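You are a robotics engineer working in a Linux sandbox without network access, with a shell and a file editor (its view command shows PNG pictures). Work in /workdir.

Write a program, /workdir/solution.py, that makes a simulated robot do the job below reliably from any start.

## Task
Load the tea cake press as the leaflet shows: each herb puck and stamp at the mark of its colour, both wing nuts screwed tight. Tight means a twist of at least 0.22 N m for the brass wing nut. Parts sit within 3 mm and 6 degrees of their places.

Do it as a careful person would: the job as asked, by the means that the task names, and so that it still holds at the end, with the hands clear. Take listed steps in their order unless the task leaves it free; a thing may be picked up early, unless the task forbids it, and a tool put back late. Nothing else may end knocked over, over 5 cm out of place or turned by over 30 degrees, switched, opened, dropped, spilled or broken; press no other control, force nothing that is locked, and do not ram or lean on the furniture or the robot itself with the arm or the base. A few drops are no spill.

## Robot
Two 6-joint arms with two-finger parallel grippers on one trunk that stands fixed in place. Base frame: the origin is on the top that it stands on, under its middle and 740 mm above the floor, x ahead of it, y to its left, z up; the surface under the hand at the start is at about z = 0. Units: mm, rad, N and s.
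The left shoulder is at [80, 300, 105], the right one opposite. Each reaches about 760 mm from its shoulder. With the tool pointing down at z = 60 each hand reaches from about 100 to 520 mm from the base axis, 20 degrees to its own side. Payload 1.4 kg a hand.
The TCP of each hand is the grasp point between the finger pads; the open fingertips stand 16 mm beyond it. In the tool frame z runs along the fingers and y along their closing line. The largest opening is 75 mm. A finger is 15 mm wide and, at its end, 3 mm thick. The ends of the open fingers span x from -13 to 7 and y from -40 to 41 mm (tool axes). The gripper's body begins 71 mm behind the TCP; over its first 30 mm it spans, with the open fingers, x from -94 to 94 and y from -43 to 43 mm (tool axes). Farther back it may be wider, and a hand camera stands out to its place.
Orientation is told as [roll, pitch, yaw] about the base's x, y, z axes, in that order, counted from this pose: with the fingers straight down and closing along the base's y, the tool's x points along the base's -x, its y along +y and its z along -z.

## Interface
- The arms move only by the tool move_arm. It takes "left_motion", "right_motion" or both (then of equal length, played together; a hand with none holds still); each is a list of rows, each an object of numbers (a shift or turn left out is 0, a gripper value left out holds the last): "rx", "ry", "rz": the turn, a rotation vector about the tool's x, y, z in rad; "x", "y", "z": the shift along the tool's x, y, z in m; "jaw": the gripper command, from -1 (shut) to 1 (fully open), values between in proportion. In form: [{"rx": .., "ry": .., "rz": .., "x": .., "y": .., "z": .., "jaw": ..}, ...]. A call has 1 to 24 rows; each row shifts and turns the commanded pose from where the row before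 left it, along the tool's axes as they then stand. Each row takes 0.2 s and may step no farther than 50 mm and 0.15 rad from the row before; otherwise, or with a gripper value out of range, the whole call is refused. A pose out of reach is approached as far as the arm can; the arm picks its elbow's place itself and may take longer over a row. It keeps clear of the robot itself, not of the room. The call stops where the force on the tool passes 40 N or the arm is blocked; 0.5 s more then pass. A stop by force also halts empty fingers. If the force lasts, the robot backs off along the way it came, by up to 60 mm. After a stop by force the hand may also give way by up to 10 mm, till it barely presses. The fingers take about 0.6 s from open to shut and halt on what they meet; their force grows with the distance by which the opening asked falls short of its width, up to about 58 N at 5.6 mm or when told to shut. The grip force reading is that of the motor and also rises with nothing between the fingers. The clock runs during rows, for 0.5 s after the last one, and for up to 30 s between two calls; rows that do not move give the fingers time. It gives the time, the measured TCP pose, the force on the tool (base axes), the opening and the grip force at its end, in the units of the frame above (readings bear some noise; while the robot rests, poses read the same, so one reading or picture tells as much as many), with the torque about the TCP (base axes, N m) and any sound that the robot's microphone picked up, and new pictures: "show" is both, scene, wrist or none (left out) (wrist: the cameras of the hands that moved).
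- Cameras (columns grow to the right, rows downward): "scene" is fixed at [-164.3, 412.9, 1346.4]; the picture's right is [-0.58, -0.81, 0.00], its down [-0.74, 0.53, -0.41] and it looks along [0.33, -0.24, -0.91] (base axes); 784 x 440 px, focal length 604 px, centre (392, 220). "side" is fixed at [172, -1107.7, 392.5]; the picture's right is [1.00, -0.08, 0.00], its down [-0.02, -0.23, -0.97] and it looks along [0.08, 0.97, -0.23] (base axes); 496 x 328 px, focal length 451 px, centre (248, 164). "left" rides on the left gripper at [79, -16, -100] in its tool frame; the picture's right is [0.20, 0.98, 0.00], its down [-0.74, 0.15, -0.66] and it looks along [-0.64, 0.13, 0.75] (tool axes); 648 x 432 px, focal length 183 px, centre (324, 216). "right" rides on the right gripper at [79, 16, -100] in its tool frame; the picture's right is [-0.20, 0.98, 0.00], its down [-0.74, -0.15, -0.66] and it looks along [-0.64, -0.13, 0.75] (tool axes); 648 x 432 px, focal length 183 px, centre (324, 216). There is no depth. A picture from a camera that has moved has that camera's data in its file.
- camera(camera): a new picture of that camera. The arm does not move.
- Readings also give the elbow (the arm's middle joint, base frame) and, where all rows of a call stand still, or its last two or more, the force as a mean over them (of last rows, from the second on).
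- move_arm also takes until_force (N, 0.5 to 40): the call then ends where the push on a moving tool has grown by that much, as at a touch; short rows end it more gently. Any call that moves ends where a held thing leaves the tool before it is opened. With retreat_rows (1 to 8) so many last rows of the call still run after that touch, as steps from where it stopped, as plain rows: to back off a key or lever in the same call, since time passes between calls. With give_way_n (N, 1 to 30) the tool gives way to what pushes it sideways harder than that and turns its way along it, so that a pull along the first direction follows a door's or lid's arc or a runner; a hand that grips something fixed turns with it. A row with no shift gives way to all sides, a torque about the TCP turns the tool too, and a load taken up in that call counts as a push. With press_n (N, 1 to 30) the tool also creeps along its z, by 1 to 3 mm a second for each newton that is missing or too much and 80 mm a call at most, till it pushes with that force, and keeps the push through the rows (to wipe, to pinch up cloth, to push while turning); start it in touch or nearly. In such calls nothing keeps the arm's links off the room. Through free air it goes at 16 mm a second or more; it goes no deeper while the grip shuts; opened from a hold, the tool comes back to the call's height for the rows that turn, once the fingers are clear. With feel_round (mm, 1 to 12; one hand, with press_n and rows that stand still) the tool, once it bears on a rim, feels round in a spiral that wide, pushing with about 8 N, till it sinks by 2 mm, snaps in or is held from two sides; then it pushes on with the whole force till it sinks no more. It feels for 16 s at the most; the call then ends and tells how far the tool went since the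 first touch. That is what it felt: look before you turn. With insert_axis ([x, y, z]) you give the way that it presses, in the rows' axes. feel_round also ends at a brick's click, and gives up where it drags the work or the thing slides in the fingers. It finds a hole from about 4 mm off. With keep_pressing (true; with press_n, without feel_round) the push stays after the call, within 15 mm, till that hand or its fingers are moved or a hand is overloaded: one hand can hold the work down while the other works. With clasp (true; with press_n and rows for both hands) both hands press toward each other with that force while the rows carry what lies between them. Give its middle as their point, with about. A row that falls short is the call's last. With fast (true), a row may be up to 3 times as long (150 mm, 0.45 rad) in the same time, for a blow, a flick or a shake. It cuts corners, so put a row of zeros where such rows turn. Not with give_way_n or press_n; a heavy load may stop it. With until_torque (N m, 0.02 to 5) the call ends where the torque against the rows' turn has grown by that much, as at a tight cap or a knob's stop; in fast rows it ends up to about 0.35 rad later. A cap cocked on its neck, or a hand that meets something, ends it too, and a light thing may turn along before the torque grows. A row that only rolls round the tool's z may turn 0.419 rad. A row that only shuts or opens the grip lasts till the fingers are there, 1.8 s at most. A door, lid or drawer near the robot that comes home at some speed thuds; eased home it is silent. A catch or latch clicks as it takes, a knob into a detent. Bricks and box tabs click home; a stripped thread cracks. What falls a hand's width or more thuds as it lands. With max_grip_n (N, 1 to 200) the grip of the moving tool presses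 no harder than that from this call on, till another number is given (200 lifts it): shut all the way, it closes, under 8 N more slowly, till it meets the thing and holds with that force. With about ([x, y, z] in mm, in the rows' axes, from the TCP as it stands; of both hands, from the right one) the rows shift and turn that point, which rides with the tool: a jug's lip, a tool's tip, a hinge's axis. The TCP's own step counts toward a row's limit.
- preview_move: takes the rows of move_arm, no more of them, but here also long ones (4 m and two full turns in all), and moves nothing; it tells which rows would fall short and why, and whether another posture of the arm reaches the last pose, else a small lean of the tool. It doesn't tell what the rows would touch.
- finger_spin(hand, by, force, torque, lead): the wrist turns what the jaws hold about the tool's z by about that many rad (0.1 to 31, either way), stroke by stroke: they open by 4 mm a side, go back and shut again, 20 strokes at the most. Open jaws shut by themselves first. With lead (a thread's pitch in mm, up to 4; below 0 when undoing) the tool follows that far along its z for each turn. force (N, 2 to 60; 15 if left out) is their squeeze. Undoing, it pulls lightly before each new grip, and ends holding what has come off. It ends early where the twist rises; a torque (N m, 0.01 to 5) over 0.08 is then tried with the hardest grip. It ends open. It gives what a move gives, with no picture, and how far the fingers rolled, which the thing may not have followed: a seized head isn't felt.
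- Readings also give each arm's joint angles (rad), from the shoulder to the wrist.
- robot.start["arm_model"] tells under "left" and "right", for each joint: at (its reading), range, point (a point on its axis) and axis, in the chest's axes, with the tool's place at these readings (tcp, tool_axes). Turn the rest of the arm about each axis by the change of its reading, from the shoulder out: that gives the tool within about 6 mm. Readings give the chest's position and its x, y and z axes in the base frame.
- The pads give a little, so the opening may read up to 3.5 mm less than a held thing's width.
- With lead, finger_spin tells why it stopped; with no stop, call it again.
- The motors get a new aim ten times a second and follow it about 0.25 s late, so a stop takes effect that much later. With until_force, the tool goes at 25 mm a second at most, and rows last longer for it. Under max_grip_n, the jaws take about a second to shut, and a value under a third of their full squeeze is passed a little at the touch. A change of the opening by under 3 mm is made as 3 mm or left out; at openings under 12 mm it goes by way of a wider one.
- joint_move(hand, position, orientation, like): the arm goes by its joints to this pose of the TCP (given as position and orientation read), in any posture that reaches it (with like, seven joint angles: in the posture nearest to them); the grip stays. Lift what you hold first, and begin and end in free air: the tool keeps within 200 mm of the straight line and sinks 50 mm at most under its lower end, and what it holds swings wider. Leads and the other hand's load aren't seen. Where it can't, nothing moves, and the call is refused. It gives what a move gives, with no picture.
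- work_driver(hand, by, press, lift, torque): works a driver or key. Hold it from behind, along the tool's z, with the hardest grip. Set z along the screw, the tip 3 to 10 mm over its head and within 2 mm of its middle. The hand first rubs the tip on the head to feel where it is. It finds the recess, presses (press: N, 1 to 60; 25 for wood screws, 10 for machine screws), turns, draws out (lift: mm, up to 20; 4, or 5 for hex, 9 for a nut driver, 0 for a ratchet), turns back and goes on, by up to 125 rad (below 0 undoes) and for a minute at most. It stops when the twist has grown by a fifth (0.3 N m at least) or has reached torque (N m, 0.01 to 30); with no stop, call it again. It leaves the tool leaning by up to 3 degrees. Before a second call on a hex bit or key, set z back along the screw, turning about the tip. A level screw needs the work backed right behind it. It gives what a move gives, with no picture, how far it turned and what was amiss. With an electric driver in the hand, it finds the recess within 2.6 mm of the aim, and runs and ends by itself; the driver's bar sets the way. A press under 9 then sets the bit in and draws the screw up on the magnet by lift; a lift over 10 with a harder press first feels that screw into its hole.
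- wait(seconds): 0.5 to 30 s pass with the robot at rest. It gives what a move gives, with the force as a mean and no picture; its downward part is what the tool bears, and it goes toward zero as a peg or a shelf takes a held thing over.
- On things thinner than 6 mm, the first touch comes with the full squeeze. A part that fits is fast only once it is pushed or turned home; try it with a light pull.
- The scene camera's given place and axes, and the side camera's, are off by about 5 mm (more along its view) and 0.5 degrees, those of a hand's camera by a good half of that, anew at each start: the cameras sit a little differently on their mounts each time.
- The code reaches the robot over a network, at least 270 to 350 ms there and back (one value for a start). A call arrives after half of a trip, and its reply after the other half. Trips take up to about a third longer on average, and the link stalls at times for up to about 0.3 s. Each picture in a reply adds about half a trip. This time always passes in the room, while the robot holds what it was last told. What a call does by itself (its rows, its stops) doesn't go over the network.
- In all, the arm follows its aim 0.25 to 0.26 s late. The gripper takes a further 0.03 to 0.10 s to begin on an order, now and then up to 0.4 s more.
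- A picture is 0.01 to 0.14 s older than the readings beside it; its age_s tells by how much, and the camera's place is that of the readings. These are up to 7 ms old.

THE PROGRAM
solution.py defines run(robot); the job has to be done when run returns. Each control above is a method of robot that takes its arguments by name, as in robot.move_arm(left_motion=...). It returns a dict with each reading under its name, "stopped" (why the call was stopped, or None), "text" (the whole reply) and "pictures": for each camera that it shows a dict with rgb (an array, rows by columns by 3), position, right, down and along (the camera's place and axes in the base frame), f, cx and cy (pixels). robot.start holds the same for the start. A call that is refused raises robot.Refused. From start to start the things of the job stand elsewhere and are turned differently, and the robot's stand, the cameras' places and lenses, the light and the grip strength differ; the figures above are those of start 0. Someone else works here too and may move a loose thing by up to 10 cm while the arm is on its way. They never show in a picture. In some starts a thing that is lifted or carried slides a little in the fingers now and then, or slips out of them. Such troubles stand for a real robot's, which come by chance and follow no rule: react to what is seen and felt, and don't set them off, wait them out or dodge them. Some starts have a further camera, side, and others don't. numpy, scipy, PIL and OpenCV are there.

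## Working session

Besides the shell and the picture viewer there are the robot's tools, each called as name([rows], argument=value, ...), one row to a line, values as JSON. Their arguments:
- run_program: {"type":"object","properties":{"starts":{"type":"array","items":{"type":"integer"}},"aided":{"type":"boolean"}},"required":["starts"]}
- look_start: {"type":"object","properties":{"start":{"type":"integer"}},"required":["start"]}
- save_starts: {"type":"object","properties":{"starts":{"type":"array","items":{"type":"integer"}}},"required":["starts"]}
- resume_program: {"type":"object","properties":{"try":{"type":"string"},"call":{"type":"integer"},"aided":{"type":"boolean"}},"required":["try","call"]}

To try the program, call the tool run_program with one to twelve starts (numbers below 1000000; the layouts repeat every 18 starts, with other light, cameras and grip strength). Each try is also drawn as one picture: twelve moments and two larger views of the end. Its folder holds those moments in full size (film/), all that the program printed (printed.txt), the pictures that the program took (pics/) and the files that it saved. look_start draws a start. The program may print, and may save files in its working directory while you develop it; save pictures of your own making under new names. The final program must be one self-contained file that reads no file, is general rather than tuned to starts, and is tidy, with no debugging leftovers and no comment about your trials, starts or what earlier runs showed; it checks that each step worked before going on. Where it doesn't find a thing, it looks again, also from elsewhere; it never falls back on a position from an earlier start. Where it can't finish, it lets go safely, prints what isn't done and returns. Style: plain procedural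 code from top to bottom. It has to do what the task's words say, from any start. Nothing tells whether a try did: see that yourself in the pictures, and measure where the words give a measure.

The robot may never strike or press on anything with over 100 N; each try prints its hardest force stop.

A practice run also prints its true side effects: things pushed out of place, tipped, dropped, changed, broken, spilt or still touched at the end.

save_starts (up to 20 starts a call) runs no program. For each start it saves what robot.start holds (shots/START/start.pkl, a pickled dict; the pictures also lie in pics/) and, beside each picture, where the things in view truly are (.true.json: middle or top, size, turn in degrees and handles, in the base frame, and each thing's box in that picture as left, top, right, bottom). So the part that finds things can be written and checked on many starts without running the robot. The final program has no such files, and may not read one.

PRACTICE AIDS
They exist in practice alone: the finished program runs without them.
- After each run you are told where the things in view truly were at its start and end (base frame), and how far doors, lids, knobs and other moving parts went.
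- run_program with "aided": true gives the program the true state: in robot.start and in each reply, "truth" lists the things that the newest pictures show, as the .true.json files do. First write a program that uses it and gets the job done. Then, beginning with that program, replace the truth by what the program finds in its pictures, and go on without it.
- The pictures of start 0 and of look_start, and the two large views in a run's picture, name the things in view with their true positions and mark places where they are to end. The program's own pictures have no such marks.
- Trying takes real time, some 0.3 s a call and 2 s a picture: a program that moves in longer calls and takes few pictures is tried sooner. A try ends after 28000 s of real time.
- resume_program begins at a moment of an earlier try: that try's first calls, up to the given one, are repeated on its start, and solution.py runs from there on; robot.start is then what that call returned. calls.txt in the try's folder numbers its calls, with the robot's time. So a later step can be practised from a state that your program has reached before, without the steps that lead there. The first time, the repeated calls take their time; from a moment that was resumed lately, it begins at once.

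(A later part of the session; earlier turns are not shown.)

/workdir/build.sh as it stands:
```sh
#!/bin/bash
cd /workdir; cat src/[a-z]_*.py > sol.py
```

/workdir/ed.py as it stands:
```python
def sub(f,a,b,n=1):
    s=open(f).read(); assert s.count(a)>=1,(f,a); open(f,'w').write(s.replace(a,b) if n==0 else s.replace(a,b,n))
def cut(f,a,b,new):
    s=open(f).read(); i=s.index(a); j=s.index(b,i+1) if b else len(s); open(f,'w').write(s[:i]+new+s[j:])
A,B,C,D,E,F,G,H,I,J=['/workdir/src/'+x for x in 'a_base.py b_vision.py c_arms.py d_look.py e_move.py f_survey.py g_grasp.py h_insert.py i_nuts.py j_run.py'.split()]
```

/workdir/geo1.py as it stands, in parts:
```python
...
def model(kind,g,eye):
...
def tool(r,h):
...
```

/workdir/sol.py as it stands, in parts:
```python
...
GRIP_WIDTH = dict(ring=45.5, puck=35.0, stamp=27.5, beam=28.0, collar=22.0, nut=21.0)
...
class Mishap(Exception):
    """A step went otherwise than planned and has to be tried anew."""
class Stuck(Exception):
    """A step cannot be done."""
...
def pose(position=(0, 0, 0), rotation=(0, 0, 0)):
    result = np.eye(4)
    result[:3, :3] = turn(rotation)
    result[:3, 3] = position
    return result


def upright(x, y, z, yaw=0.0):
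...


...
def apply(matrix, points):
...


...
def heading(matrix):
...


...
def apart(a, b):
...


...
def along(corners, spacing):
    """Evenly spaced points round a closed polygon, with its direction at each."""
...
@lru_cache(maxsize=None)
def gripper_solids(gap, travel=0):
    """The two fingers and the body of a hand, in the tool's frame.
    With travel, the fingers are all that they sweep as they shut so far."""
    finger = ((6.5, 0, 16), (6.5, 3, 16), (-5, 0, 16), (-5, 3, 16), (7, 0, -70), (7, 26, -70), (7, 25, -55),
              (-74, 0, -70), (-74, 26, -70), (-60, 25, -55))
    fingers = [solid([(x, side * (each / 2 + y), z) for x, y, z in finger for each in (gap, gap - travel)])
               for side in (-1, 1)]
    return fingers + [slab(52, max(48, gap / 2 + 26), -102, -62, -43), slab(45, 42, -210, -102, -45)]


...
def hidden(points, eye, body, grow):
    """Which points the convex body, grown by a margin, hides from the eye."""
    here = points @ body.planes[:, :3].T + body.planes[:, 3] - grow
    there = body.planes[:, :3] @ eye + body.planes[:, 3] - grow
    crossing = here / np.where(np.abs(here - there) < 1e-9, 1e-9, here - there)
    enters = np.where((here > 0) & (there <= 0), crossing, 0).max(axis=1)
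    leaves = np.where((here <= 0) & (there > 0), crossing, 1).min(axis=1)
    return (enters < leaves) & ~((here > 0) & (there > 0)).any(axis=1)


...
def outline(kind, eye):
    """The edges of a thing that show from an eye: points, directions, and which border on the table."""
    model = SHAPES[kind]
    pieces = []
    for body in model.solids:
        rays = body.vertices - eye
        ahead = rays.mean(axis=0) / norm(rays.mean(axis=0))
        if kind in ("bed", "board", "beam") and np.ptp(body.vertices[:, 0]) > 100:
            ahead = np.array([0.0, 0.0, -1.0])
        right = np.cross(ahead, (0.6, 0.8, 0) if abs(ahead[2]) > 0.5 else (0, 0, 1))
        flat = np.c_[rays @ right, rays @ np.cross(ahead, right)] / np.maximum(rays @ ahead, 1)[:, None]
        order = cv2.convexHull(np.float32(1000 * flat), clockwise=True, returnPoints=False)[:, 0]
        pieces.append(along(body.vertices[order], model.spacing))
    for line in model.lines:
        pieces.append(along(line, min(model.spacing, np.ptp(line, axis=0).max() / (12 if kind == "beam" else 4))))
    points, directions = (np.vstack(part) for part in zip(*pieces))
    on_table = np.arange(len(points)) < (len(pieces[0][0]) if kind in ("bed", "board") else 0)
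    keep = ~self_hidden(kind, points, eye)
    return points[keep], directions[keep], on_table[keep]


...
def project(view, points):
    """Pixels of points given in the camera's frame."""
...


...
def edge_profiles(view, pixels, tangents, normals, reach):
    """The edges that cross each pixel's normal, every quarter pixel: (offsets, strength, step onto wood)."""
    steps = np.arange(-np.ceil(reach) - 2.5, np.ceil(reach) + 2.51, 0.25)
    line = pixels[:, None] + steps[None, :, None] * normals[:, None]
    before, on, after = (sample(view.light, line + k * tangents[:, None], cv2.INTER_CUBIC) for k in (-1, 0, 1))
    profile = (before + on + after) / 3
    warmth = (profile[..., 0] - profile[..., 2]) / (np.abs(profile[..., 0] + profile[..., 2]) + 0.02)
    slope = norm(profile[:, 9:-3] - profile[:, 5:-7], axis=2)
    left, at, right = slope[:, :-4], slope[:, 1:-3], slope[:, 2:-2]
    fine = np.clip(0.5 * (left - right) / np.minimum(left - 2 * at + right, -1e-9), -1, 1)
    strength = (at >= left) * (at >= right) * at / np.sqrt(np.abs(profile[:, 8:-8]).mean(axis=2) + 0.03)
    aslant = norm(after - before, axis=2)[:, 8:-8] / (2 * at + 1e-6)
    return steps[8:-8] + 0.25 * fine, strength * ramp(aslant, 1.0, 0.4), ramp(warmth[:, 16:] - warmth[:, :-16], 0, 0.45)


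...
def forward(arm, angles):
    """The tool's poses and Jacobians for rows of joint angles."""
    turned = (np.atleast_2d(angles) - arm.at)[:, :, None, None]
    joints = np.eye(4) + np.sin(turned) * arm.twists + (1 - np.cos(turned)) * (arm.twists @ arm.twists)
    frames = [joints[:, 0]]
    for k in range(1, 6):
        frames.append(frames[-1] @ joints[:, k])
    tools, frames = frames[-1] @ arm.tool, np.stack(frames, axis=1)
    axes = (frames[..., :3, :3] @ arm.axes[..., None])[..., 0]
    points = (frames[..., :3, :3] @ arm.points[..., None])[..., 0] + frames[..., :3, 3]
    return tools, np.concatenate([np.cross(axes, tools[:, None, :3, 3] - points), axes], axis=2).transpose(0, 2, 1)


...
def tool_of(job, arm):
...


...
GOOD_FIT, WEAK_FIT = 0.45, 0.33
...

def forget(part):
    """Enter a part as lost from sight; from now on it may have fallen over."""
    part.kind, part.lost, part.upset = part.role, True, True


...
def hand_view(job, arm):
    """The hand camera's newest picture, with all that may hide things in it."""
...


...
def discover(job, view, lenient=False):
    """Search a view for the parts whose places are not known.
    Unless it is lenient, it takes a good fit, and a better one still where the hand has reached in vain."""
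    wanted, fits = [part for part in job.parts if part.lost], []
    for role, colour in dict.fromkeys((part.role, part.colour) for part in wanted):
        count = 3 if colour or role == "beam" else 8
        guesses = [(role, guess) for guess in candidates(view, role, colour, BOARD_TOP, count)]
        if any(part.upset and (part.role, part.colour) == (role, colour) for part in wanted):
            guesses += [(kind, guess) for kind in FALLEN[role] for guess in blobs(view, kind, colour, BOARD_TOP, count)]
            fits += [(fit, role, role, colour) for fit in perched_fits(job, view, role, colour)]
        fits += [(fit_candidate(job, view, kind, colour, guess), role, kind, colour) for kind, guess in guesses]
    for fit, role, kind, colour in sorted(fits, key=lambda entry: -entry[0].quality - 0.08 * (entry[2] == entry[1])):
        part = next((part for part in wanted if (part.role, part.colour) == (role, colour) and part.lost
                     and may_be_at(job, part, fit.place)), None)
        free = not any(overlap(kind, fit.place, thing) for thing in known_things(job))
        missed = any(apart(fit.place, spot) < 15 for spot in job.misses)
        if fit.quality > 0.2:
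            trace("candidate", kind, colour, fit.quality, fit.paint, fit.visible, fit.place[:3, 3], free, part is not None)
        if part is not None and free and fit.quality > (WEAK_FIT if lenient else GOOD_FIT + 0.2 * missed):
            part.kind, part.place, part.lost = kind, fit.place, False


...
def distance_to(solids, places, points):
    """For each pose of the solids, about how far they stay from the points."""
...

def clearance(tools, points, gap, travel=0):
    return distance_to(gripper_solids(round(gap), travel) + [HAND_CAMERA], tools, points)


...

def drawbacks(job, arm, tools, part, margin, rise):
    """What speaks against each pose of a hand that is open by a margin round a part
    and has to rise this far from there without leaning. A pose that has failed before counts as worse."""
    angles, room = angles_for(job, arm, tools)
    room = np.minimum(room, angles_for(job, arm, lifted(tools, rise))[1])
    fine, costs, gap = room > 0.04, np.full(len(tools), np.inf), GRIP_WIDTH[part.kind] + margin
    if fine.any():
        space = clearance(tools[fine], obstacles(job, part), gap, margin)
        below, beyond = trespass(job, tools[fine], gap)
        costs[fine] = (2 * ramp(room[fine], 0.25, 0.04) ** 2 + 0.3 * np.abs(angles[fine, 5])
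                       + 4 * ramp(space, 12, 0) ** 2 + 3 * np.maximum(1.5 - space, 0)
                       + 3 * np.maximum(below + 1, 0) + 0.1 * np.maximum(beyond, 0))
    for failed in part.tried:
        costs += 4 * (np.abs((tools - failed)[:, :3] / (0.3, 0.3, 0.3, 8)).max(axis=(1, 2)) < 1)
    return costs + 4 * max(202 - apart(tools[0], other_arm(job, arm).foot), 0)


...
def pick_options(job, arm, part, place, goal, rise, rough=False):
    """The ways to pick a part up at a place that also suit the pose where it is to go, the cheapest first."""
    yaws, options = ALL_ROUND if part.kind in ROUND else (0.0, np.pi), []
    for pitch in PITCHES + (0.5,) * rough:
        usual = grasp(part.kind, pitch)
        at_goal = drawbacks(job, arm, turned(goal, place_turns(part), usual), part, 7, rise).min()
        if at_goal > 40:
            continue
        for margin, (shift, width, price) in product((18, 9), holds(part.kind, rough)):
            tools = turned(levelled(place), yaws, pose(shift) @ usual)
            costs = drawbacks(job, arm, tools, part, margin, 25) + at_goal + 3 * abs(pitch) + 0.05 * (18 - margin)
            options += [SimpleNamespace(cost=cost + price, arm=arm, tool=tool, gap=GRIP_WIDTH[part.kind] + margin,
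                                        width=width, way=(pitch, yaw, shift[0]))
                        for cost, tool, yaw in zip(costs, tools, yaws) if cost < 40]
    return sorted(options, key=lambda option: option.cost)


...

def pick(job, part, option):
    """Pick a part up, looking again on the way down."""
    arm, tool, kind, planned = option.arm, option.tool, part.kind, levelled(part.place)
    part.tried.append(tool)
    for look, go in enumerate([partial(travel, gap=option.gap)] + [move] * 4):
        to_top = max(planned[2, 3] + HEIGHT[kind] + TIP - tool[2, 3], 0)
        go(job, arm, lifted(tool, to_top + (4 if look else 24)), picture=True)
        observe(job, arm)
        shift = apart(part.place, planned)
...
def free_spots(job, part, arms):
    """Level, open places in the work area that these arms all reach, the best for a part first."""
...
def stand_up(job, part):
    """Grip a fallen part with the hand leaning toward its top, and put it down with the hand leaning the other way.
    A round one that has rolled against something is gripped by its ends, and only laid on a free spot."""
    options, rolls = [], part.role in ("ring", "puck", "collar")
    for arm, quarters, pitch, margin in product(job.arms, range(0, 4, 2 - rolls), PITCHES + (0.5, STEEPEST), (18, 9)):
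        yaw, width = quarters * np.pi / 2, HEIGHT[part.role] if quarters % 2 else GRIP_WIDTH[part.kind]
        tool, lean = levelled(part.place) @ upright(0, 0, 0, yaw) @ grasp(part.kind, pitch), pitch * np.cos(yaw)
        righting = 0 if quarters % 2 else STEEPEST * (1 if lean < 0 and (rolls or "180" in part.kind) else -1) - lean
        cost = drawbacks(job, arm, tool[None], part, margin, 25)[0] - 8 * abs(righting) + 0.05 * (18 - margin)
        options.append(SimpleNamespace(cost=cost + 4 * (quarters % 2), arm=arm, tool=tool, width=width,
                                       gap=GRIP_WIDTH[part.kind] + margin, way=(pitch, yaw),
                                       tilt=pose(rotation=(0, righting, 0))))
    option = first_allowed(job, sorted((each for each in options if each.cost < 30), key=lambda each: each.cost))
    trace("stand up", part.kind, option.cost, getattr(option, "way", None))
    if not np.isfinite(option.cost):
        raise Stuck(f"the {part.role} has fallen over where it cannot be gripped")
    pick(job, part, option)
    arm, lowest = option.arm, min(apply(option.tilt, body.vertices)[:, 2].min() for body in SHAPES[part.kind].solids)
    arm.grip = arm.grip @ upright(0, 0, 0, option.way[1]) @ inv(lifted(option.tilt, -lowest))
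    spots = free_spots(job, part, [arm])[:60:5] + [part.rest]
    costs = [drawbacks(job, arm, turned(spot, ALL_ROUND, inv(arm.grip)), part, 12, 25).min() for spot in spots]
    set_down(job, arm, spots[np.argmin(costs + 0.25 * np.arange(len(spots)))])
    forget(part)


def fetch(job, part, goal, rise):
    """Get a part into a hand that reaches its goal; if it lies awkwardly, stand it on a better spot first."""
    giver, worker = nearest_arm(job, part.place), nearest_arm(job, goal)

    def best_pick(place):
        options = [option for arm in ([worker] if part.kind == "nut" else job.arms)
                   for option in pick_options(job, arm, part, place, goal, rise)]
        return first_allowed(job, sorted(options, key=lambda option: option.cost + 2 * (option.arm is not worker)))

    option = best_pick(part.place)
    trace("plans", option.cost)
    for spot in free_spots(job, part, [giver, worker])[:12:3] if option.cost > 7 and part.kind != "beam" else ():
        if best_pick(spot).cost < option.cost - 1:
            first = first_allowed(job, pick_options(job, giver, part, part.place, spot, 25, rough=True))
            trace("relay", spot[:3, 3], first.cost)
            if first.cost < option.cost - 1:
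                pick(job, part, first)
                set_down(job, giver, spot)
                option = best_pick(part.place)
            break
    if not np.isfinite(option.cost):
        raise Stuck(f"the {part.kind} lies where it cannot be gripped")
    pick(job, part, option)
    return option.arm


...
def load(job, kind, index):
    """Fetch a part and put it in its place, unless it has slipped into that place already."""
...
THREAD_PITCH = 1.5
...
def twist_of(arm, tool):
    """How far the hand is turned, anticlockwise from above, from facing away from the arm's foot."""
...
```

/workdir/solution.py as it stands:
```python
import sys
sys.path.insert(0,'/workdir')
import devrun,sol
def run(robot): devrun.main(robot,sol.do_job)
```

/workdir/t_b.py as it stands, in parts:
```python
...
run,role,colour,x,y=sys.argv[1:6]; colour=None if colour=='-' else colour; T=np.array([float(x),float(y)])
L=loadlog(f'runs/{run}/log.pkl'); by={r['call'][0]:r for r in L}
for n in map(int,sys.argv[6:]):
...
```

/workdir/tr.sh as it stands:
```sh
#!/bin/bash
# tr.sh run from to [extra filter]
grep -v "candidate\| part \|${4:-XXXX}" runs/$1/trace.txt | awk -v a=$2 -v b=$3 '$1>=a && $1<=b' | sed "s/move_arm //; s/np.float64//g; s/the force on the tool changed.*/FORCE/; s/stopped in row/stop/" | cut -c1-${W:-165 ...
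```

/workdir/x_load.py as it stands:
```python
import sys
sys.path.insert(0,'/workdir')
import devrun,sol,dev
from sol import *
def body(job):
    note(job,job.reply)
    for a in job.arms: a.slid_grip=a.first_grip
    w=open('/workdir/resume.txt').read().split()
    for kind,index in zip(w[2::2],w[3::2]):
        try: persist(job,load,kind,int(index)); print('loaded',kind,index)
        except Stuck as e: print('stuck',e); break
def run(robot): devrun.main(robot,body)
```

```bash
cd /workdir && python - <<'E'
from ed import *
sub(G,'''def drawbacks(job, arm, tools, part, margin, rise):
    """What speaks against each pose of a hand that is open by a margin round a part
''','''def drawbacks(job, arm, tools, part, margin, rise, width=None):
    """What speaks against each pose of a hand that is open by a margin round a part, or round this width of it,
''')
sub(G,'np.full(len(tools), np.inf), GRIP_WIDTH[part.kind] + margin','np.full(len(tools), np.inf), (width or GRIP_WIDTH[part.kind]) + margin')
sub(G,'''            costs = drawbacks(job, arm, tools, part, margin, 25) + at_goal + 3 * abs(pitch) + 0.05 * (18 - margin)
            options += [SimpleNamespace(cost=cost + price, arm=arm, tool=tool, gap=GRIP_WIDTH[part.kind] + margin,
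                                        width=width, way=(pitch, yaw, shift[0]))
''','''            costs = drawbacks(job, arm, tools, part, margin, 25, width) + at_goal + 3 * abs(pitch)
            options += [SimpleNamespace(cost=cost + price + 0.05 * (18 - margin), arm=arm, tool=tool, width=width,
                                        gap=width + margin, way=(pitch, yaw, shift[0]))
''')
sub(G,'''        cost = drawbacks(job, arm, tool[None], part, margin, 25)[0] - 8 * abs(righting) + 0.05 * (18 - margin)
        options.append(SimpleNamespace(cost=cost + 4 * (quarters % 2), arm=arm, tool=tool, width=width,
                                       gap=GRIP_WIDTH[part.kind] + margin, way=(pitch, yaw),
                                       tilt=pose(rotation=(0, righting, 0))))
''','''        cost = drawbacks(job, arm, tool[None], part, margin, 25, width)[0] - 8 * abs(righting) + 4 * (quarters % 2)
        options.append(SimpleNamespace(cost=cost + 0.05 * (18 - margin), arm=arm, tool=tool, width=width,
                                       gap=width + margin, way=(pitch, yaw), tilt=pose(rotation=(0, righting, 0))))
''')
sub(G,'''        raise Stuck(f"the {part.role} has fallen over where it cannot be gripped")''','''        raise missed(job, part, f"the {part.role} seems to have fallen over where it cannot be gripped")''')
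sub(G,'''        raise Stuck(f"the {part.kind} lies where it cannot be gripped")''','''        raise missed(job, part, f"the {part.kind} seems to stand where it cannot be gripped")''')
sub(G,'''        forget(part)
        job.misses.append(planned)
        raise Mishap(f"the fingers missed the {part.role}")''','''        raise missed(job, part, f"the fingers missed the {part.role}")''')
sub(G,'''def pick(job, part, option):''','''def missed(job, part, reason):
    """The mishap of a part that is not to be had where it seems to be; it has to be searched for anew."""
    job.misses.append(part.place)
    forget(part)
    return Mishap(reason)


def pick(job, part, option):''')
sub(D,'''        missed = any(apart(fit.place, spot) < 15 for spot in job.misses)
''','''        misses = sum(apart(fit.place, spot) < 15 for spot in job.misses)
        least = WEAK_FIT + 0.04 * misses if lenient else GOOD_FIT + 0.2 * misses
''')
sub(D,'fit.quality > (WEAK_FIT if lenient else GOOD_FIT + 0.2 * missed):','fit.quality > least:')
sub(D,'''    Unless it is lenient, it takes a good fit, and a better one still where the hand has reached in vain."""''','''    It takes a good fit unless it is lenient, and a better one where a hand has reached in vain."""''')
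E
./build.sh; awk 'length>120' sol.py | grep -v "trace("; sed -n '/^def missed/,/^def let_go/p' sol.py; python -m pyflakes sol.py 2>&1 | head
```

```text
def missed(job, part, reason):
    """The mishap of a part that is not to be had where it seems to be; it has to be searched for anew."""
    job.misses.append(part.place)
    forget(part)
    return Mishap(reason)


def pick(job, part, option):
    """Pick a part up, looking again on the way down."""
    arm, tool, kind, planned = option.arm, option.tool, part.kind, levelled(part.place)
    part.tried.append(tool)
    for look, go in enumerate([partial(travel, gap=option.gap)] + [move] * 4):
        to_top = max(planned[2, 3] + HEIGHT[kind] + TIP - tool[2, 3], 0)
        go(job, arm, lifted(tool, to_top + (4 if look else 24)), picture=True)
        observe(job, arm)
        shift = apart(part.place, planned)
        if part.lost or shift > 30:
            job.misses.append(planned)
        if part.lost or part.kind != kind or shift > 12:
            raise Mishap(f"the {part.role} is not where or how it was")
        change = pose(part.place[:3, 3] - planned[:3, 3]) if kind in ROUND else levelled(part.place) @ inv(planned)
        tool, planned = change @ tool, levelled(part.place)
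        if look and shift < 3.5:
            break
    settle(job, arm, tool, 1.2)
    if norm((inv(tool) @ tool_of(job, arm))[:3, 3]) > 4:
        raise Mishap(f"the hand did not get down round the {part.role}")
    play(job, arm, [jaw(0)], max_grip_n=SQUEEZE[part.kind])
    trace("gripped", part.kind, arm.gap, to_step(inv(tool) @ tool_of(job, arm)))
    if not max(option.width - 5, 1) < arm.gap < option.width + 3:
        play(job, arm, [jaw(option.gap)])
        raise missed(job, part, f"the fingers missed the {part.role}")
    part.rest, part.tried, part.turned, part.starts, job.misses = levelled(part.place), [], 0.0, [], []
    take_hold(job, arm, part, option.width)
    move(job, arm, lifted(tool_of(job, arm), 20), stride=12)


def let_go(job, arm, margin=7.0):
python3.13: No module named pyflakes
```

```bash
cd /workdir && cat > t_names.py <<'E'
import ast,sys,builtins,symtable
src=open(sys.argv[1]).read(); top=symtable.symtable(src,'s','exec')
defined={s.get_name() for s in top.get_symbols() if s.is_assigned() or s.is_imported() or s.is_namespace()}
used=set()
def walk(t):
    for s in t.get_symbols():
        if s.is_global() and s.is_referenced() or t is top and s.is_referenced():
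            used.add(s.get_name())
            if s.get_name() not in defined and not hasattr(builtins,s.get_name()): print('undefined',t.get_name(),s.get_name())
        elif t is not top and s.is_local() and not s.is_referenced() and s.get_name() not in ('_','.0') and not any(s.get_name() in [x.get_name() for x in c.get_symbols()] for c in t.get_children()): print('unused local',t.get_name(),s.get_name())
        if t is not top and s.is_local() and s.get_name() in defined: print('shadows',t.get_name(),s.get_name())
    for c in t.get_children(): walk(c)
walk(top); print('unused',defined-used)
E
python t_names.py sol.py; sed -i 's/    for a in job.arms: a.slid_grip=a.first_grip/    job.misses=getattr(job,"misses",[])/' x_load.py; sed -n 1,200p devrun.py | grep -n "resume" ; ./tr.sh 048_start6 28 32 landmark; cp x_load.py solution.py; echo "048_start6 31 ring 2" > resume.txt; grep "STEP" runs/048_start6/trace.txt runs/048_start5/trace.txt
```

```text
unused local trace words
shadows upright x
shadows upright y
shadows upright z
shadows circle radius
shadows circle z
shadows circle x
shadows circle y
shadows drum radius
unused local drum x
shadows drum x
shadows drum z
unused local oblong half_x
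unused local oblong half_y
unused local oblong z
shadows oblong z
unused local oblong x
shadows oblong x
unused local oblong y
shadows oblong y
unused local slab half_x
unused local slab half_y
unused local slab x
shadows slab x
unused local slab y
shadows slab y
shadows slab z
unused local wing side
shadows wing x
shadows wing z
shadows wing y
unused local field z
shadows field z
unused local field x
shadows field x
unused local field y
shadows field y
unused local field ys
shadows shape top
unused local shape rim
shadows shape z
shadows mark_points seat
shadows fallen_forms role
unused local gripper_solids travel
shadows gripper_solids travel
unused local gripper_solids finger
unused local gripper_solids side
shadows gripper_solids x
shadows gripper_solids y
shadows gripper_solids z
shadows hidden crossing
shadows outline line
shadows edge_profiles line
unused local candidates colour
shadows forward turned
shadows make_part role
shadows make_job role
shadows learn x
shadows learn y
unused local ground_match eye
unused local perched_fits view
unused local perched_fits colour
shadows perched_fits top
shadows genexpr top
shadows discover role
unused local landmark_fits owner
unused local obstacles but
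shadows clearance travel
shadows lose x
shadows lose y
unused local crossing height
shadows facing x
shadows facing y
shadows facing z
shadows look_from x
shadows look_from y
shadows search x
shadows search y
unused local turned place
unused local turned hold
shadows holds z
shadows holds x
unused local pick_options price
unused local free_spots berth
unused local free_spots level
shadows free_spots x
shadows free_spots y
unused local best_pick place
shadows goal_of x
shadows read_marks seat
shadows mark_colour seat
shadows aside_of x
shadows aside_of y
shadows off_place x
shadows slide_on top
shadows sits_right top
shadows seen_in_place x
shadows seen_in_place y
unused local load colour
unused local spun tool
unused local spun lead
unused local spun axis
shadows turn_nut turned
unused local list_steps kind
unused {'run', 'fallen_forms'}
34:    res=open('/workdir/resume.txt').read().split() if robot.start['clock']>0 else None
28 > left 2  [179.3 502.6 60.6] F [0.1 1.8 -3.3] Mz -0.03 gap 44.40 34.00 
29 > left 15  [309.6 365.1 105.2] F [3.1 0.6 -0.5] Mz 0.02 gap 44.40 34.40 
30 > left 2  [309.8 365.5 105.5] F [-0.2 0.1 -1.6] Mz -0.02 gap 52.30 0.00 
30 DROP ring [-126.9 -253.7 72.4]
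30 MISHAP the ring slipped out of the fingers
31 > left 3  [309.6 364.5 165.4] F [-1.0 -0.1 -3.0] Mz 0.00 gap 52.30 0.10 
32 > left 9  [279.9 365.5 170.5] F [1.6 -0.8 1.3] Mz 0.03 gap 74.90 0.00 
runs/048_start6/trace.txt:0 STEP finding the parts 0.00
runs/048_start6/trace.txt:4 STEP placing ring 1 24.10
runs/048_start6/trace.txt:19 STEP placing ring 2 57.40
runs/048_start6/trace.txt:48 STEP placing ring 3 111.80
runs/048_start5/trace.txt:0 STEP finding the parts 0.00
runs/048_start5/trace.txt:6 STEP placing ring 1 21.90
runs/048_start5/trace.txt:29 STEP placing ring 2 69.80
runs/048_start5/trace.txt:54 STEP placing ring 3 131.60
```

```bash
cd /workdir && python - <<'E'
from ed import *
sub(A,'def gripper_solids(gap, travel=0):','def gripper_solids(gap, stroke=0):')
sub(A,'With travel, the fingers','With a stroke, the fingers')
sub(A,'(gap, gap - travel)','(gap, gap - stroke)')
sub(E,'def clearance(tools, points, gap, travel=0):\n    return distance_to(gripper_solids(round(gap), travel)','def clearance(tools, points, gap, stroke=0):\n    return distance_to(gripper_solids(round(gap), stroke)')
sub(A,'    crossing = here /','    share = here /'); sub(A,', crossing, 0)',', share, 0)'); sub(A,', crossing, 1)',', share, 1)')
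sub(A,'''    for line in model.lines:
        pieces.append(along(line, min(model.spacing, np.ptp(line, axis=0).max()''','''    for edge in model.lines:
        pieces.append(along(edge, min(model.spacing, np.ptp(edge, axis=0).max()''')
sub(B,'    line = pixels[:, None]','    scan = pixels[:, None]'); sub(B,'view.light, line + k','view.light, scan + k')
sub(C,'    turned = (np.atleast_2d','    change = (np.atleast_2d'); sub(C,'np.sin(turned) * arm.twists + (1 - np.cos(turned))','np.sin(change) * arm.twists + (1 - np.cos(change))')
E
cat src/i_nuts.py; ./build.sh; echo "048_start6 31 ring 1 ring 2" > resume.txt
```

```text
# ---------------------------------------------------------------- the wing nuts

THREAD_PITCH = 1.5
NUT_HOLD = grasp("nut", -0.24)
NUT_GAP = 60.0
STROKE_END = -np.pi / 2
CAUGHT, SNUG = 3.5, 8.8
TIGHT = 0.45


def depth_of(nut):
    """How far a nut has gone down its thread. Its turns tell that better than the pictures do,
    unless these show beyond doubt that it has turned idly."""
    idle = np.median(nut.starts[-3:]) - np.median(nut.starts[:3]) - 2.2 if nut.starts else 0.0
    return THREAD_PITCH * nut.turned / (2 * np.pi) - max(idle, 0.0)


def spun(job, arm, nut, tool, angle, lead=0.0, swing=0.14):
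    """Rows that swing the hand from a pose about a nut's axis; a positive angle is clockwise from above."""
    axis = upright(*nut.place[:3, 3])
    angles = np.linspace(0, angle, int(abs(angle) / (0.93 * swing)) + 2)[1:]
    tools = [axis @ upright(0, 0, -lead * each / (2 * np.pi), -each) @ inv(axis) @ tool for each in angles]
    return rows_through(arm, leaned(job, arm, tools), 45, swing)


def twist_of(arm, tool):
    """How far the hand is turned, anticlockwise from above, from facing away from the arm's foot."""
    return wrap(heading(tool) + np.pi - bearing(arm, tool))


def room_to_turn(job, arm):
    return twist_of(arm, tool_of(job, arm)) - STROKE_END


def turn_nut(job, arm, nut, angle, swing=0.14, **options):
    """Turn the gripped nut. Tells whether the twist stopped it."""
    before = twist_of(arm, tool_of(job, arm))
    play(job, arm, spun(job, arm, nut, tool_of(job, arm), angle, THREAD_PITCH, swing), **options)
    turned = before - twist_of(arm, tool_of(job, arm))
    nut.place = nut.place @ upright(0, 0, -THREAD_PITCH * turned / (2 * np.pi), -turned)
    nut.turned += turned
    return bool(job.reply["stopped"])


def nut_hold(arm, nut):
    """The tool's pose for the one of the two grips on a nut's hub that allows the longer stroke."""
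    ahead = (heading(nut.place) - bearing(arm, nut.place) - STROKE_END - 0.3) % np.pi + STROKE_END + 0.3
    return upright(*nut.place[:3, 3], bearing(arm, nut.place) + ahead) @ NUT_HOLD


def unseat(job, nut):
    job.seated, nut.seated = {place: part for place, part in job.seated.items() if part is not nut}, False


def lose_nut(job, nut):
    unseat(job, nut)
    forget(nut)
    raise Mishap("the nut is not on its post")


def sight_nut(job, arm, nut):
    """Find the turn of a nut on its post in the newest picture, and the height from which it seems to have started.
    One that is well down its thread is there even if it shows badly."""
    view, fits = observe(job, arm), []
    for yaws in (None, NUT_TURNS):
        fits.append(fit_thing(view, "nut", None, nut.place, (1.5, 1.5, 1.2, 0.004, 0.004, 0.1), nut, yaws))
        trace("nut", fits[-1].match, fits[-1].step, (inv(job.bed.place) @ fits[-1].place)[:3, 3], nut.turned / np.pi, depth_of(nut))
        if fits[-1].match > 0.35:
            break
    fit = max(fits, key=lambda fit: fit.match + 0.05 * (fit is fits[0]))
    if fit.match > 0.17:
        nut.place = levelled(fit.place)
        nut.starts.append(nut.place[2, 3] + THREAD_PITCH * nut.turned / (2 * np.pi))
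    elif depth_of(nut) < CAUGHT:
        lose_nut(job, nut)


def swing_back(job, arm, nut):
    """Let go of the nut and swing back round it to the next grip."""
    play(job, arm, [jaw(NUT_GAP)])
    for _ in range(3):
        tool = upright(*nut.place[:3, 3], heading(tool_of(job, arm)) + np.pi) @ NUT_HOLD
        angle = twist_of(arm, tool) - twist_of(arm, nut_hold(arm, nut))
        if not play(job, arm, spun(job, arm, nut, tool, angle, swing=0.4), picture=True, fast=True):
            return sight_nut(job, arm, nut)
    raise Mishap("the hand could not swing back round the nut")


def reach_nut(job, arm, nut):
    """Bring the open fingers round a nut on its post."""
    travel(job, arm, lifted(nut_hold(arm, nut), 22), picture=True, gap=NUT_GAP)
    sight_nut(job, arm, nut)
    travel(job, arm, nut_hold(arm, nut), picture=True)
    sight_nut(job, arm, nut)


def grip_nut(job, arm, nut, force):
    """Shut the fingers on a nut's hub."""
    if abs(twist_of(arm, tool_of(job, arm)) - twist_of(arm, nut_hold(arm, nut))) > 1:
        swing_back(job, arm, nut)
    settle(job, arm, nut_hold(arm, nut), 1.5)
    play(job, arm, [jaw(0)], max_grip_n=force)
    if arm.gap < 12 and depth_of(nut) < CAUGHT:
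        lose_nut(job, nut)
    if abs(arm.gap - GRIP_WIDTH["nut"] + 1.5) > 3:
        raise Mishap("the fingers missed the hub of the nut")


def start_nut(job, arm, index):
    """Press the held nut lightly on its post and turn it onto the thread."""
    nut = arm.part
    move(job, arm, lifted(tool_of(job, arm), -1.5))
    nut.place = levelled(tool_of(job, arm) @ arm.grip)
    arm.part, nut.seated, job.seated["nut", index] = None, True, nut
    turn_nut(job, arm, nut, np.clip(room_to_turn(job, arm) + 0.3, 0.02, 0.7), until_torque=0.25)
    swing_back(job, arm, nut)


def hand_at_nut(job, index):
    """Gives the nearest arm, with its open fingers round the nut on this post, and the nut."""
    if ("nut", index) not in job.seated:
        load(job, "nut", index)
    nut = job.seated["nut", index]
    arm = nearest_arm(job, nut.place)
    if norm(apply(tool_of(job, arm), (0, 0, PAD)) - apply(nut.place, (0, 0, 9))) > 8:
        reach_nut(job, arm, nut)
    return arm, nut


def take_off(job, arm, nut):
    """Lift a gripped nut that does not go down off its post, unless a light pull shows that its thread holds."""
    tool = tool_of(job, arm)
    take_hold(job, arm, nut, GRIP_WIDTH["nut"])
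    if not move(job, arm, lifted(tool, 12), stride=4, until_force=12):
        unseat(job, nut)
        raise Mishap("the nut has not caught its thread")
    arm.part = None
    move(job, arm, tool)


def run_down(job, index):
    """Screw a nut down till it is just short of its collar: any farther, it would lever the beam up."""
    arm, nut = hand_at_nut(job, index)
    stiff_strokes = 0
    for stroke in range(26):
        if depth_of(nut) > SNUG - 0.1 - 0.5 * min(stiff_strokes, 5):
            return
        grip_nut(job, arm, nut, 25)
        if stroke == 10 and depth_of(nut) < CAUGHT + 1:
            take_off(job, arm, nut)
        if depth_of(nut) < 2:
            move(job, arm, lifted(tool_of(job, arm), -1.5))
        angle = min(room_to_turn(job, arm), 2 * np.pi * (SNUG - depth_of(nut)) / THREAD_PITCH)
        stiff = turn_nut(job, arm, nut, angle, 0.29, until_torque=0.15, fast=True)
        stiff_strokes = stiff_strokes + 1 if stiff else 0
        swing_back(job, arm, nut)
    raise Mishap("the nut does not go down its thread")


def tighten(job, index, torque):
    """Turn a nut till the wrist reads this twist. The reading includes the joint's friction."""
    arm, nut = hand_at_nut(job, index)
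    for _ in range(10):
        grip_nut(job, arm, nut, 58)
        twist = 0.0
        if turn_nut(job, arm, nut, room_to_turn(job, arm), 0.1, until_torque=0.21):
            while twist < torque and room_to_turn(job, arm) > -0.25:
                turn_nut(job, arm, nut, 0.06)
                twist = job.reply[arm.hand + "_moment"][2]
                trace("M", twist, nut.turned / np.pi)
        swing_back(job, arm, nut)
        if twist >= torque:
            return
    raise Mishap("the nut does not get tight")
```

resume_program(try="048_start6", call=31)

```text
start 6: the program ran to its end; ended at 140 s after 29 calls; force stops 0; side effects: none; picture: runs/050_start6/film.png
truly, at the start (base frame, mm): press bed middle [271.0, 82.0, 59.0], turned -161.0 degrees; mould ring middle [181.0, 495.0, 25.0], turned -90.0 degrees; hawthorn puck middle [252.0, 329.0, 16.0], turned -90.0 degrees; red stamp middle [283.0, -155.0, 27.0], turned -87.0 degrees; mould ring middle [176.0, 431.0, 25.0], turned -113.0 degrees; chrysanthemum puck middle [252.0, 495.0, 16.0], turned -90.0 degrees; yellow stamp middle [305.0, -209.0, 27.0], turned 86.0 degrees; mould ring middle [181.0, 329.0, 25.0], turned -90.0 degrees; mint puck middle [252.0, 412.0, 16.0], turned -90.0 degrees; green stamp middle [262.0, -84.0, 27.0], turned 23.0 degrees; press beam middle [314.0, 412.0, 15.0], turned -90.0 degrees; black collar middle [191.0, -132.0, 15.0], turned -87.0 degrees; black collar middle [250.0, -274.0, 15.0], turned -18.0 degrees; brass wing nut middle [188.0, -69.0, 20.0], turned -177.0 degrees; brass wing nut middle [198.0, -249.0, 20.0], turned -177.0 degrees; mould board middle [241.0, 412.0, 6.0], turned -90.0 degrees
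truly, at the end (base frame, mm): press bed middle [271.0, 82.0, 59.0], turned -161.0 degrees; mould ring middle [220.0, 65.0, 35.0], turned -170.0 degrees; hawthorn puck middle [252.0, 329.0, 16.0], turned -90.0 degrees; red stamp middle [283.0, -155.0, 27.0], turned -87.0 degrees; mould ring middle [321.0, 99.0, 35.0], turned 88.0 degrees; chrysanthemum puck middle [252.0, 495.0, 16.0], turned -90.0 degrees; yellow stamp middle [305.0, -209.0, 27.0], turned 86.0 degrees; mould ring middle [271.0, 82.0, 35.0], turned 112.0 degrees; mint puck middle [252.0, 412.0, 16.0], turned -90.0 degrees; green stamp middle [262.0, -84.0, 27.0], turned 23.0 degrees; press beam middle [314.0, 412.0, 15.0], turned -90.0 degrees; black collar middle [191.0, -132.0, 15.0], turned -87.0 degrees; black collar middle [250.0, -274.0, 15.0], turned -18.0 degrees; brass wing nut middle [188.0, -69.0, 20.0], turned -177.0 degrees; brass wing nut middle [198.0, -249.0, 20.0], turned -177.0 degrees; stamp board middle [233.0, -157.0, 6.0], turned -87.0 degrees
loaded ring 1
loaded ring 2
calls 60 pics 13 real 49 s cpu 6 clock 139.8
```

```bash
cd /workdir && python - <<'E'
from ed import *
sub(I,'''    turned = before - twist_of(arm, tool_of(job, arm))
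    nut.place = nut.place @ upright(0, 0, -THREAD_PITCH * turned / (2 * np.pi), -turned)
    nut.turned += turned''','''    gained = before - twist_of(arm, tool_of(job, arm))
    nut.place = nut.place @ upright(0, 0, -THREAD_PITCH * gained / (2 * np.pi), -gained)
    nut.turned += gained''')
E
./build.sh; echo "048_start5 68 ring 2" > resume.txt
```

```text
(no output)
```

resume_program(try="048_start5", call=68)

```text
start 5: the program ran to its end; ended at 226 s after 32 calls; force stops 0; side effects: none; picture: runs/051_start5/film.png
truly, at the start (base frame, mm): press bed middle [234.0, 87.0, 59.0], turned 159.0 degrees; mould ring middle [281.0, 481.0, 25.0], turned -105.0 degrees; hawthorn puck middle [324.0, 324.0, 16.0], turned 78.0 degrees; red stamp middle [309.0, -235.0, 27.0], turned 26.0 degrees; mould ring middle [259.0, 401.0, 25.0], turned -105.0 degrees; chrysanthemum puck middle [342.0, 469.0, 16.0], turned 85.0 degrees; yellow stamp middle [346.0, -286.0, 27.0], turned -83.0 degrees; mould ring middle [237.0, 321.0, 25.0], turned -105.0 degrees; mint puck middle [327.0, 382.0, 16.0], turned -105.0 degrees; green stamp middle [303.0, -134.0, 27.0], turned -57.0 degrees; press beam middle [387.0, 366.0, 15.0], turned -105.0 degrees; black collar middle [215.0, -196.0, 15.0], turned 96.0 degrees; black collar middle [362.0, -232.0, 15.0], turned -86.0 degrees; brass wing nut middle [236.0, -106.0, 20.0], turned -5.0 degrees; brass wing nut middle [284.0, -292.0, 20.0], turned 15.0 degrees; mould board middle [317.0, 385.0, 6.0], turned -105.0 degrees
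truly, at the end (base frame, mm): press bed middle [234.0, 87.0, 59.0], turned 159.0 degrees; mould ring middle [234.0, 87.0, 35.0], turned -101.0 degrees; hawthorn puck middle [324.0, 324.0, 16.0], turned 78.0 degrees; red stamp middle [309.0, -235.0, 27.0], turned 26.0 degrees; mould ring middle [284.0, 68.0, 35.0], turned 91.0 degrees; chrysanthemum puck middle [342.0, 469.0, 16.0], turned 85.0 degrees; yellow stamp middle [346.0, -286.0, 27.0], turned -83.0 degrees; mould ring middle [184.0, 107.0, 35.0], turned 163.0 degrees; mint puck middle [327.0, 382.0, 16.0], turned -105.0 degrees; green stamp middle [303.0, -134.0, 27.0], turned -57.0 degrees; press beam middle [387.0, 366.0, 15.0], turned -105.0 degrees; black collar middle [215.0, -196.0, 15.0], turned 96.0 degrees; black collar middle [362.0, -232.0, 15.0], turned -86.0 degrees; brass wing nut middle [236.0, -106.0, 20.0], turned -5.0 degrees; brass wing nut middle [284.0, -292.0, 20.0], turned 15.0 degrees; mould board middle [317.0, 385.0, 6.0], turned -105.0 degrees
loaded ring 2
calls 100 pics 12 real 47 s cpu 7 clock 225.4
```

```bash
cd /workdir && ./tr.sh 051_start5 68 120 "landmark\|held\|ERR\|slid" | cut -c1-130 | head -50; echo "049_start11 277 nut 1" > resume.txt
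```

```text
69 > left 13  [207.8 159.0 172.6] F [1.6 0.2 -0.4] Mz -0.01 gap 75.10 0.00 
69 stand up ring tilted by 90 degrees -7.57 (0.5, 0.0)
70 > left 15  [303.1 160.6 89.3] F [-2.2 -0.4 -0.1] Mz -0.03 gap 64.00 0.10 
70 form {'ring': (0.11)}
71 > left 2  [302.1 159.1 71.1] F [0.8 1.0 1.3] Mz -0.03 gap 64.00 0.00 
71 form {'ring': (0.09)}
72 > left 4  [300.8 160.2 38.9] F [0.2 -0.6 1.3] Mz 0.01 gap 64.00 0.00 
73 > left 1  [301.2 160.8 36.5] F [-0.3 -0.3 0.8] Mz 0.02 gap 64.00 0.00 
74 > left 1  [302.4 160.3 36.4] F [-1.9 -0.1 0.4] Mz 0.01 gap 64.00 0.00 
75 > left 1 {'max_grip_n': 35} [302.4 160.4 36.5] F [-0.2 0.0 -0.6] Mz -0.01 gap 44.00 30.40 
75 gripped ring tilted by 90 degrees 44.00 [-0.4 -0.2 0.7 | -0.0 -0.2 0.0]
76 > left 2  [304.2 162.3 54.0] F [-0.8 -0.7 -2.5] Mz 0.05 gap 44.00 30.50 
82 > left 19  [227.0 315.0 52.5] F [1.3 0.6 -0.7] Mz -0.01 gap 44.00 30.10 
83 > left 4 {'until_force': 12} [230.3 317.3 39.2] F [-3.1 -3.1 2.0] Mz 0.05 gap 44.00 30.80 stop 4 (left hand): FORCE
84 > left 1  [233.2 317.6 40.9] F [1.4 0.0 0.6] Mz -0.07 gap 57.70 0.00 
85 > left 2  [233.3 318.5 70.6] F [0.2 -0.5 -1.3] Mz 0.03 gap 57.70 0.00 
86 > left 11  [221.1 327.9 171.4] F [-0.8 -0.9 -1.6] Mz 0.03 gap 74.70 0.00 
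87 plans 0.18
88 > left 5  [225.5 312.5 86.3] F [-0.4 -0.1 1.3] Mz 0.00 gap 64.00 0.10 
89 > left 2  [228.4 311.5 63.2] F [0.3 0.6 1.0] Mz -0.01 gap 64.00 0.10 
89 form {'ring tilted by 90 degrees': (0.17)}
90 > left 2  [228.8 313.6 43.5] F [-0.3 0.0 1.2] Mz 0.01 gap 64.00 0.00 
91 > left 1  [227.0 313.6 42.5] F [1.9 0.2 0.3] Mz 0.00 gap 64.00 0.00 
92 > left 1 {'max_grip_n': 35} [227.5 313.7 42.6] F [-1.2 -0.1 -0.1] Mz -0.01 gap 44.40 30.10 
92 gripped ring 44.40 [0.0 0.7 0.5 | 0.1 -0.3 0.1]
93 > left 2  [228.1 313.0 62.6] F [-0.9 0.6 -3.4] Mz -0.01 gap 44.40 30.20 
95 > left 15  [189.6 118.2 73.2] F [-0.3 0.3 -0.9] Mz 0.03 gap 44.40 30.40 
96 > left 2  [191.5 115.0 62.1] F [1.1 -2.5 -0.2] Mz 0.03 gap 44.40 30.90 
97 > left 2  [191.2 115.2 63.7] F [1.8 -2.1 -1.4] Mz -0.06 gap 44.40 30.50 
98 > left 3 {'until_force': 12} [190.6 115.6 53.4] F [1.0 -1.3 5.4] Mz 0.00 gap 44.00 30.00 
98 inserted 0.91 0.78 [0.0 0.0 0.0]
99 > left 1  [190.5 115.9 52.3] F [-0.6 0.3 1.5] Mz -0.01 gap 52.20 0.10 
100 > left 3  [189.3 116.8 82.3] F [0.3 0.7 -1.3] Mz -0.02 gap 52.20 0.00 
100 sits ring 0.79 0.62 [0.5 -0.1 0.2 | -0.0 0.0 0.0]
```

resume_program(try="049_start11", call=277)

```text
start 11: the program ran to its end; ended at 1699 s after 128 calls; force stops 0; side effects: none; picture: runs/052_start11/film.png
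truly, at the start (base frame, mm): press bed middle [171.0, 103.0, 59.0], turned 179.0 degrees; mould ring middle [208.0, 464.0, 25.0], turned -101.0 degrees; hawthorn puck middle [247.0, 287.0, 16.0], turned -101.0 degrees; red stamp middle [286.0, -140.0, 27.0], turned -98.0 degrees; mould ring middle [202.0, 400.0, 25.0], turned 154.0 degrees; chrysanthemum puck middle [278.0, 450.0, 16.0], turned -101.0 degrees; yellow stamp middle [304.0, -202.0, 27.0], turned 108.0 degrees; mould ring middle [177.0, 300.0, 25.0], turned -101.0 degrees; mint puck middle [262.0, 369.0, 16.0], turned -101.0 degrees; green stamp middle [306.0, -44.0, 27.0], turned -18.0 degrees; press beam middle [323.0, 357.0, 15.0], turned -101.0 degrees; black collar middle [156.0, -145.0, 15.0], turned -50.0 degrees; black collar middle [245.0, -234.0, 15.0], turned -67.0 degrees; brass wing nut middle [202.0, -83.0, 20.0], turned -139.0 degrees; brass wing nut middle [144.0, -269.0, 14.0], turned 36.0 degrees; press leaflet middle [503.0, -133.0, 133.0], turned -91.0 degrees
truly, at the end (base frame, mm): press bed middle [171.0, 103.0, 59.0], turned 179.0 degrees; mould ring middle [171.0, 103.0, 35.0], turned 71.0 degrees; hawthorn puck middle [226.0, 103.0, 32.0], turned -96.0 degrees; red stamp middle [224.0, 102.0, 59.0], turned -57.0 degrees; mould ring middle [118.0, 104.0, 35.0], turned 45.0 degrees; chrysanthemum puck middle [172.0, 104.0, 32.0], turned 168.0 degrees; yellow stamp middle [171.0, 102.0, 59.0], turned 170.0 degrees; mould ring middle [225.0, 102.0, 35.0], turned 121.0 degrees; mint puck middle [118.0, 104.0, 32.0], turned -179.0 degrees; green stamp middle [118.0, 104.0, 59.0], turned 51.0 degrees; press beam middle [171.0, 104.0, 85.0], turned 179.0 degrees; black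 collar middle [273.0, 101.0, 99.0], turned -100.0 degrees; black collar middle [70.0, 106.0, 99.0], turned -92.0 degrees; brass wing nut middle [273.0, 101.0, 127.0], turned -71.0 degrees; brass wing nut middle [117.0, 43.0, 12.0], turned 4.0 degrees; mould board middle [251.0, 371.0, 6.0], turned -101.0 degrees
Mishap at 868 s: the nut seems to have fallen over where it cannot be gripped.
Mishap at 1168 s: the nut is not where or how it was.
stuck the nut was not found
calls 405 pics 104 real 1267 s cpu 707 clock 1698.2
```

```bash
cd /workdir && awk '$1>=277' runs/052_start11/trace.txt | grep -v landmark | awk '(/candidate/ && $(NF-7)>0.3) || /MISHAP|stand|form|plans/' | cut -c1-140 | head -40; cat > t_o.py <<'E'
import sys,pickle,cv2,sol
from sol import *
from dev import *
by={r['call'][0]:r for r in pickle.load(open('runs/049_start11/log.pkl','rb'))}
job=pickle.loads(by[308]['job']); nut=[p for p in job.parts if p.role=='nut' and not p.seated][0]
nut.kind='nut'; nut.lost=False; nut.place=upright(113,43,0,np.radians(4)); print(job.bed.place[:3,3],heading(job.bed.place))
for arm in job.arms:
    spot=free_spots(job,nut,[arm])[0]
    o=pick_options(job,arm,nut,nut.place,spot,25,rough=True); print(arm.hand,[(round(x.cost,1),np.round(x.way,2),x.gap) for x in o[:5]])
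E
python t_o.py
```

```text
278 candidate nut tilted by 90 degrees None 0.38 0.92 1.00 [170.8 149.6 19.7] True False
278 candidate nut tilted by 90 degrees None 0.34 0.82 0.95 [113.4 51.6 1.0] True True
278 candidate nut tilted by 140 degrees None 0.33 0.69 0.97 [113.6 48.0 0.2] True True
279 candidate nut tilted by 180 degrees None 0.33 0.84 0.72 [112.0 43.3 0.2] True True
286 candidate nut None 0.38 0.97 1.00 [113.5 42.8 -0.3] True True
286 candidate nut tilted by 90 degrees None 0.32 0.75 0.94 [111.4 52.0 -1.3] True True
290 candidate nut None 0.34 1.00 1.00 [112.9 43.6 -1.1] True True
290 candidate nut tilted by 90 degrees None 0.34 0.85 0.93 [110.7 52.4 -1.4] True True
293 candidate nut tilted by 90 degrees None 0.31 0.88 0.93 [112.2 50.7 0.3] True True
309 candidate nut tilted by 90 degrees None 0.37 0.93 1.00 [170.5 149.3 19.4] True False
309 candidate nut tilted by 90 degrees None 0.35 0.85 0.95 [112.9 51.4 1.2] True True
309 stand up nut tilted by 90 degrees inf None
309 MISHAP the nut seems to have fallen over where it cannot be gripped
310 candidate nut tilted by 140 degrees None 0.43 0.75 0.95 [113.4 46.9 -1.6] True True
310 candidate nut tilted by 90 degrees None 0.34 0.88 0.93 [112.5 51.1 0.6] True True
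316 candidate nut tilted by 90 degrees None 0.31 0.99 0.77 [110.6 45.9 -0.0] True True
318 candidate nut None 0.38 0.99 1.00 [112.9 43.1 -0.4] True True
318 candidate nut tilted by 90 degrees None 0.34 0.73 0.94 [110.3 51.9 -1.4] True True
322 candidate nut None 0.37 0.98 1.00 [113.0 43.4 -1.0] True True
322 candidate nut tilted by 90 degrees None 0.32 0.83 0.93 [109.9 51.6 -1.0] True True
325 candidate nut tilted by 140 degrees None 0.36 0.82 0.94 [112.2 46.3 -0.7] True True
325 candidate nut tilted by 90 degrees None 0.34 0.90 0.90 [114.8 50.6 0.1] True True
341 candidate nut tilted by 140 degrees None 0.47 0.75 0.96 [113.4 46.8 -1.8] True True
341 candidate nut tilted by 90 degrees None 0.36 0.85 0.93 [113.1 50.8 0.8] False False
342 stand up nut tilted by 140 degrees 5.14 (0.0, 3.141592653589793)
343 form {'nut': np.float64(0.0), 'nut tilted by 90 degrees': np.float64(0.18), 'nut tilted by 180 degrees': np.float64(0.32)}
343 MISHAP the nut is not where or how it was
345 candidate nut tilted by 90 degrees None 0.42 0.87 0.93 [113.7 50.6 0.6] True True
345 candidate nut tilted by 140 degrees None 0.41 0.70 0.96 [113.6 46.8 -1.9] True True
353 candidate nut None 0.39 0.99 0.99 [111.4 42.9 -1.1] True True
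353 candidate nut tilted by 90 degrees None 0.34 0.77 0.94 [109.1 51.4 -1.5] True True
357 candidate nut None 0.36 1.00 1.00 [110.8 42.9 -1.0] True True
357 candidate nut tilted by 90 degrees None 0.35 0.85 0.93 [109.0 51.5 -1.5] True True
360 candidate nut tilted by 90 degrees None 0.36 0.97 1.00 [173.2 149.2 18.8] True False
360 candidate nut tilted by 140 degrees None 0.36 0.82 0.93 [112.6 45.7 -1.3] True True
360 candidate nut tilted by 90 degrees None 0.31 0.86 0.91 [113.2 50.2 0.5] True True
360 candidate nut tilted by 90 degrees None 0.31 0.89 1.00 [156.2 149.5 20.8] True False
376 candidate nut tilted by 90 degrees None 0.34 0.81 0.93 [112.7 50.1 0.4] True True
376 candidate nut tilted by 140 degrees None 0.32 0.62 0.95 [113.4 46.1 -1.7] True True
382 candidate nut tilted by 90 degrees None 0.31 0.99 0.78 [110.3 45.0 0.3] True True
[166.44 103.66   0.  ] 3.113892905559198
left [(np.float64(5.6), array([ 0.24,  3.14, 18.  ]), 13.4), (np.float64(5.7), array([ 0.36,  3.14, 18.  ]), 13.4), (np.float64(5.9), array([ 0.  ,  3.14, 18.  ]), 13.4), (np.float64(5.9), array([ 0.12,  3.14, 18.  ]), 13.4), (np.float64(6.0), array([ 0.5 ,  3.14, 18.  ]), 13.4)]
right [(np.float64(5.7), array([ 0.24,  3.14, 18.  ]), 13.4), (np.float64(5.9), array([ 0.  ,  3.14, 18.  ]), 13.4), (np.float64(5.9), array([ 0.12,  3.14, 18.  ]), 13.4), (np.float64(5.9), array([ 0.36,  3.14, 18.  ]), 13.4), (np.float64(6.1), array([ -0.24,   0.  , -18.  ]), 13.4)]
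```

```bash
cd /workdir && cat > t_z.py <<'E'
"""t_z.py run x y z calls... : zoom on a true point"""
import sys,pickle,cv2,sol
from sol import *
from dev import *
run=sys.argv[1]; T=np.array([list(map(float,sys.argv[2:5]))])
by={r['call'][0]:r for r in pickle.load(open(f'runs/{run}/log.pkl','rb'))}; tiles=[]
for n in map(int,sys.argv[5:]):
    r=dict(by[n]); r['pictures']={k:dict(q,rgb=cv2.imdecode(q['rgb'],1)) for k,q in r['pictures'].items()}
    job=pickle.loads(by[n+1]['job']); job.reply=r
    arm=[a for a in job.arms if a.hand in r['pictures']][0]; v=hand_view(job,arm); rgb=r['pictures'][arm.hand]['rgb']; z=6
    im=cv2.resize(np.uint8(np.clip(rgb*1.2,0,255))[:,:,::-1],None,fx=z,fy=z,interpolation=cv2.INTER_CUBIC)
    c=np.int32(project(v,apply(inv(v.camera),T))[0]*z)
    im=cv2.copyMakeBorder(im,180,180,180,180,0); t=im[c[1]:c[1]+360,c[0]:c[0]+360].copy(); cv2.putText(t,str(n),(5,20),0,.7,(0,255,255),2); tiles.append(t)
while len(tiles)%4: tiles.append(tiles[0]*0)
cv2.imwrite('v/a.png',np.vstack([np.hstack(tiles[i:i+4]) for i in range(0,len(tiles),4)]))
E
python t_z.py 052_start11 113 43 12 278 279 286 290 310 341 343 345
```

```text
(no output)
```

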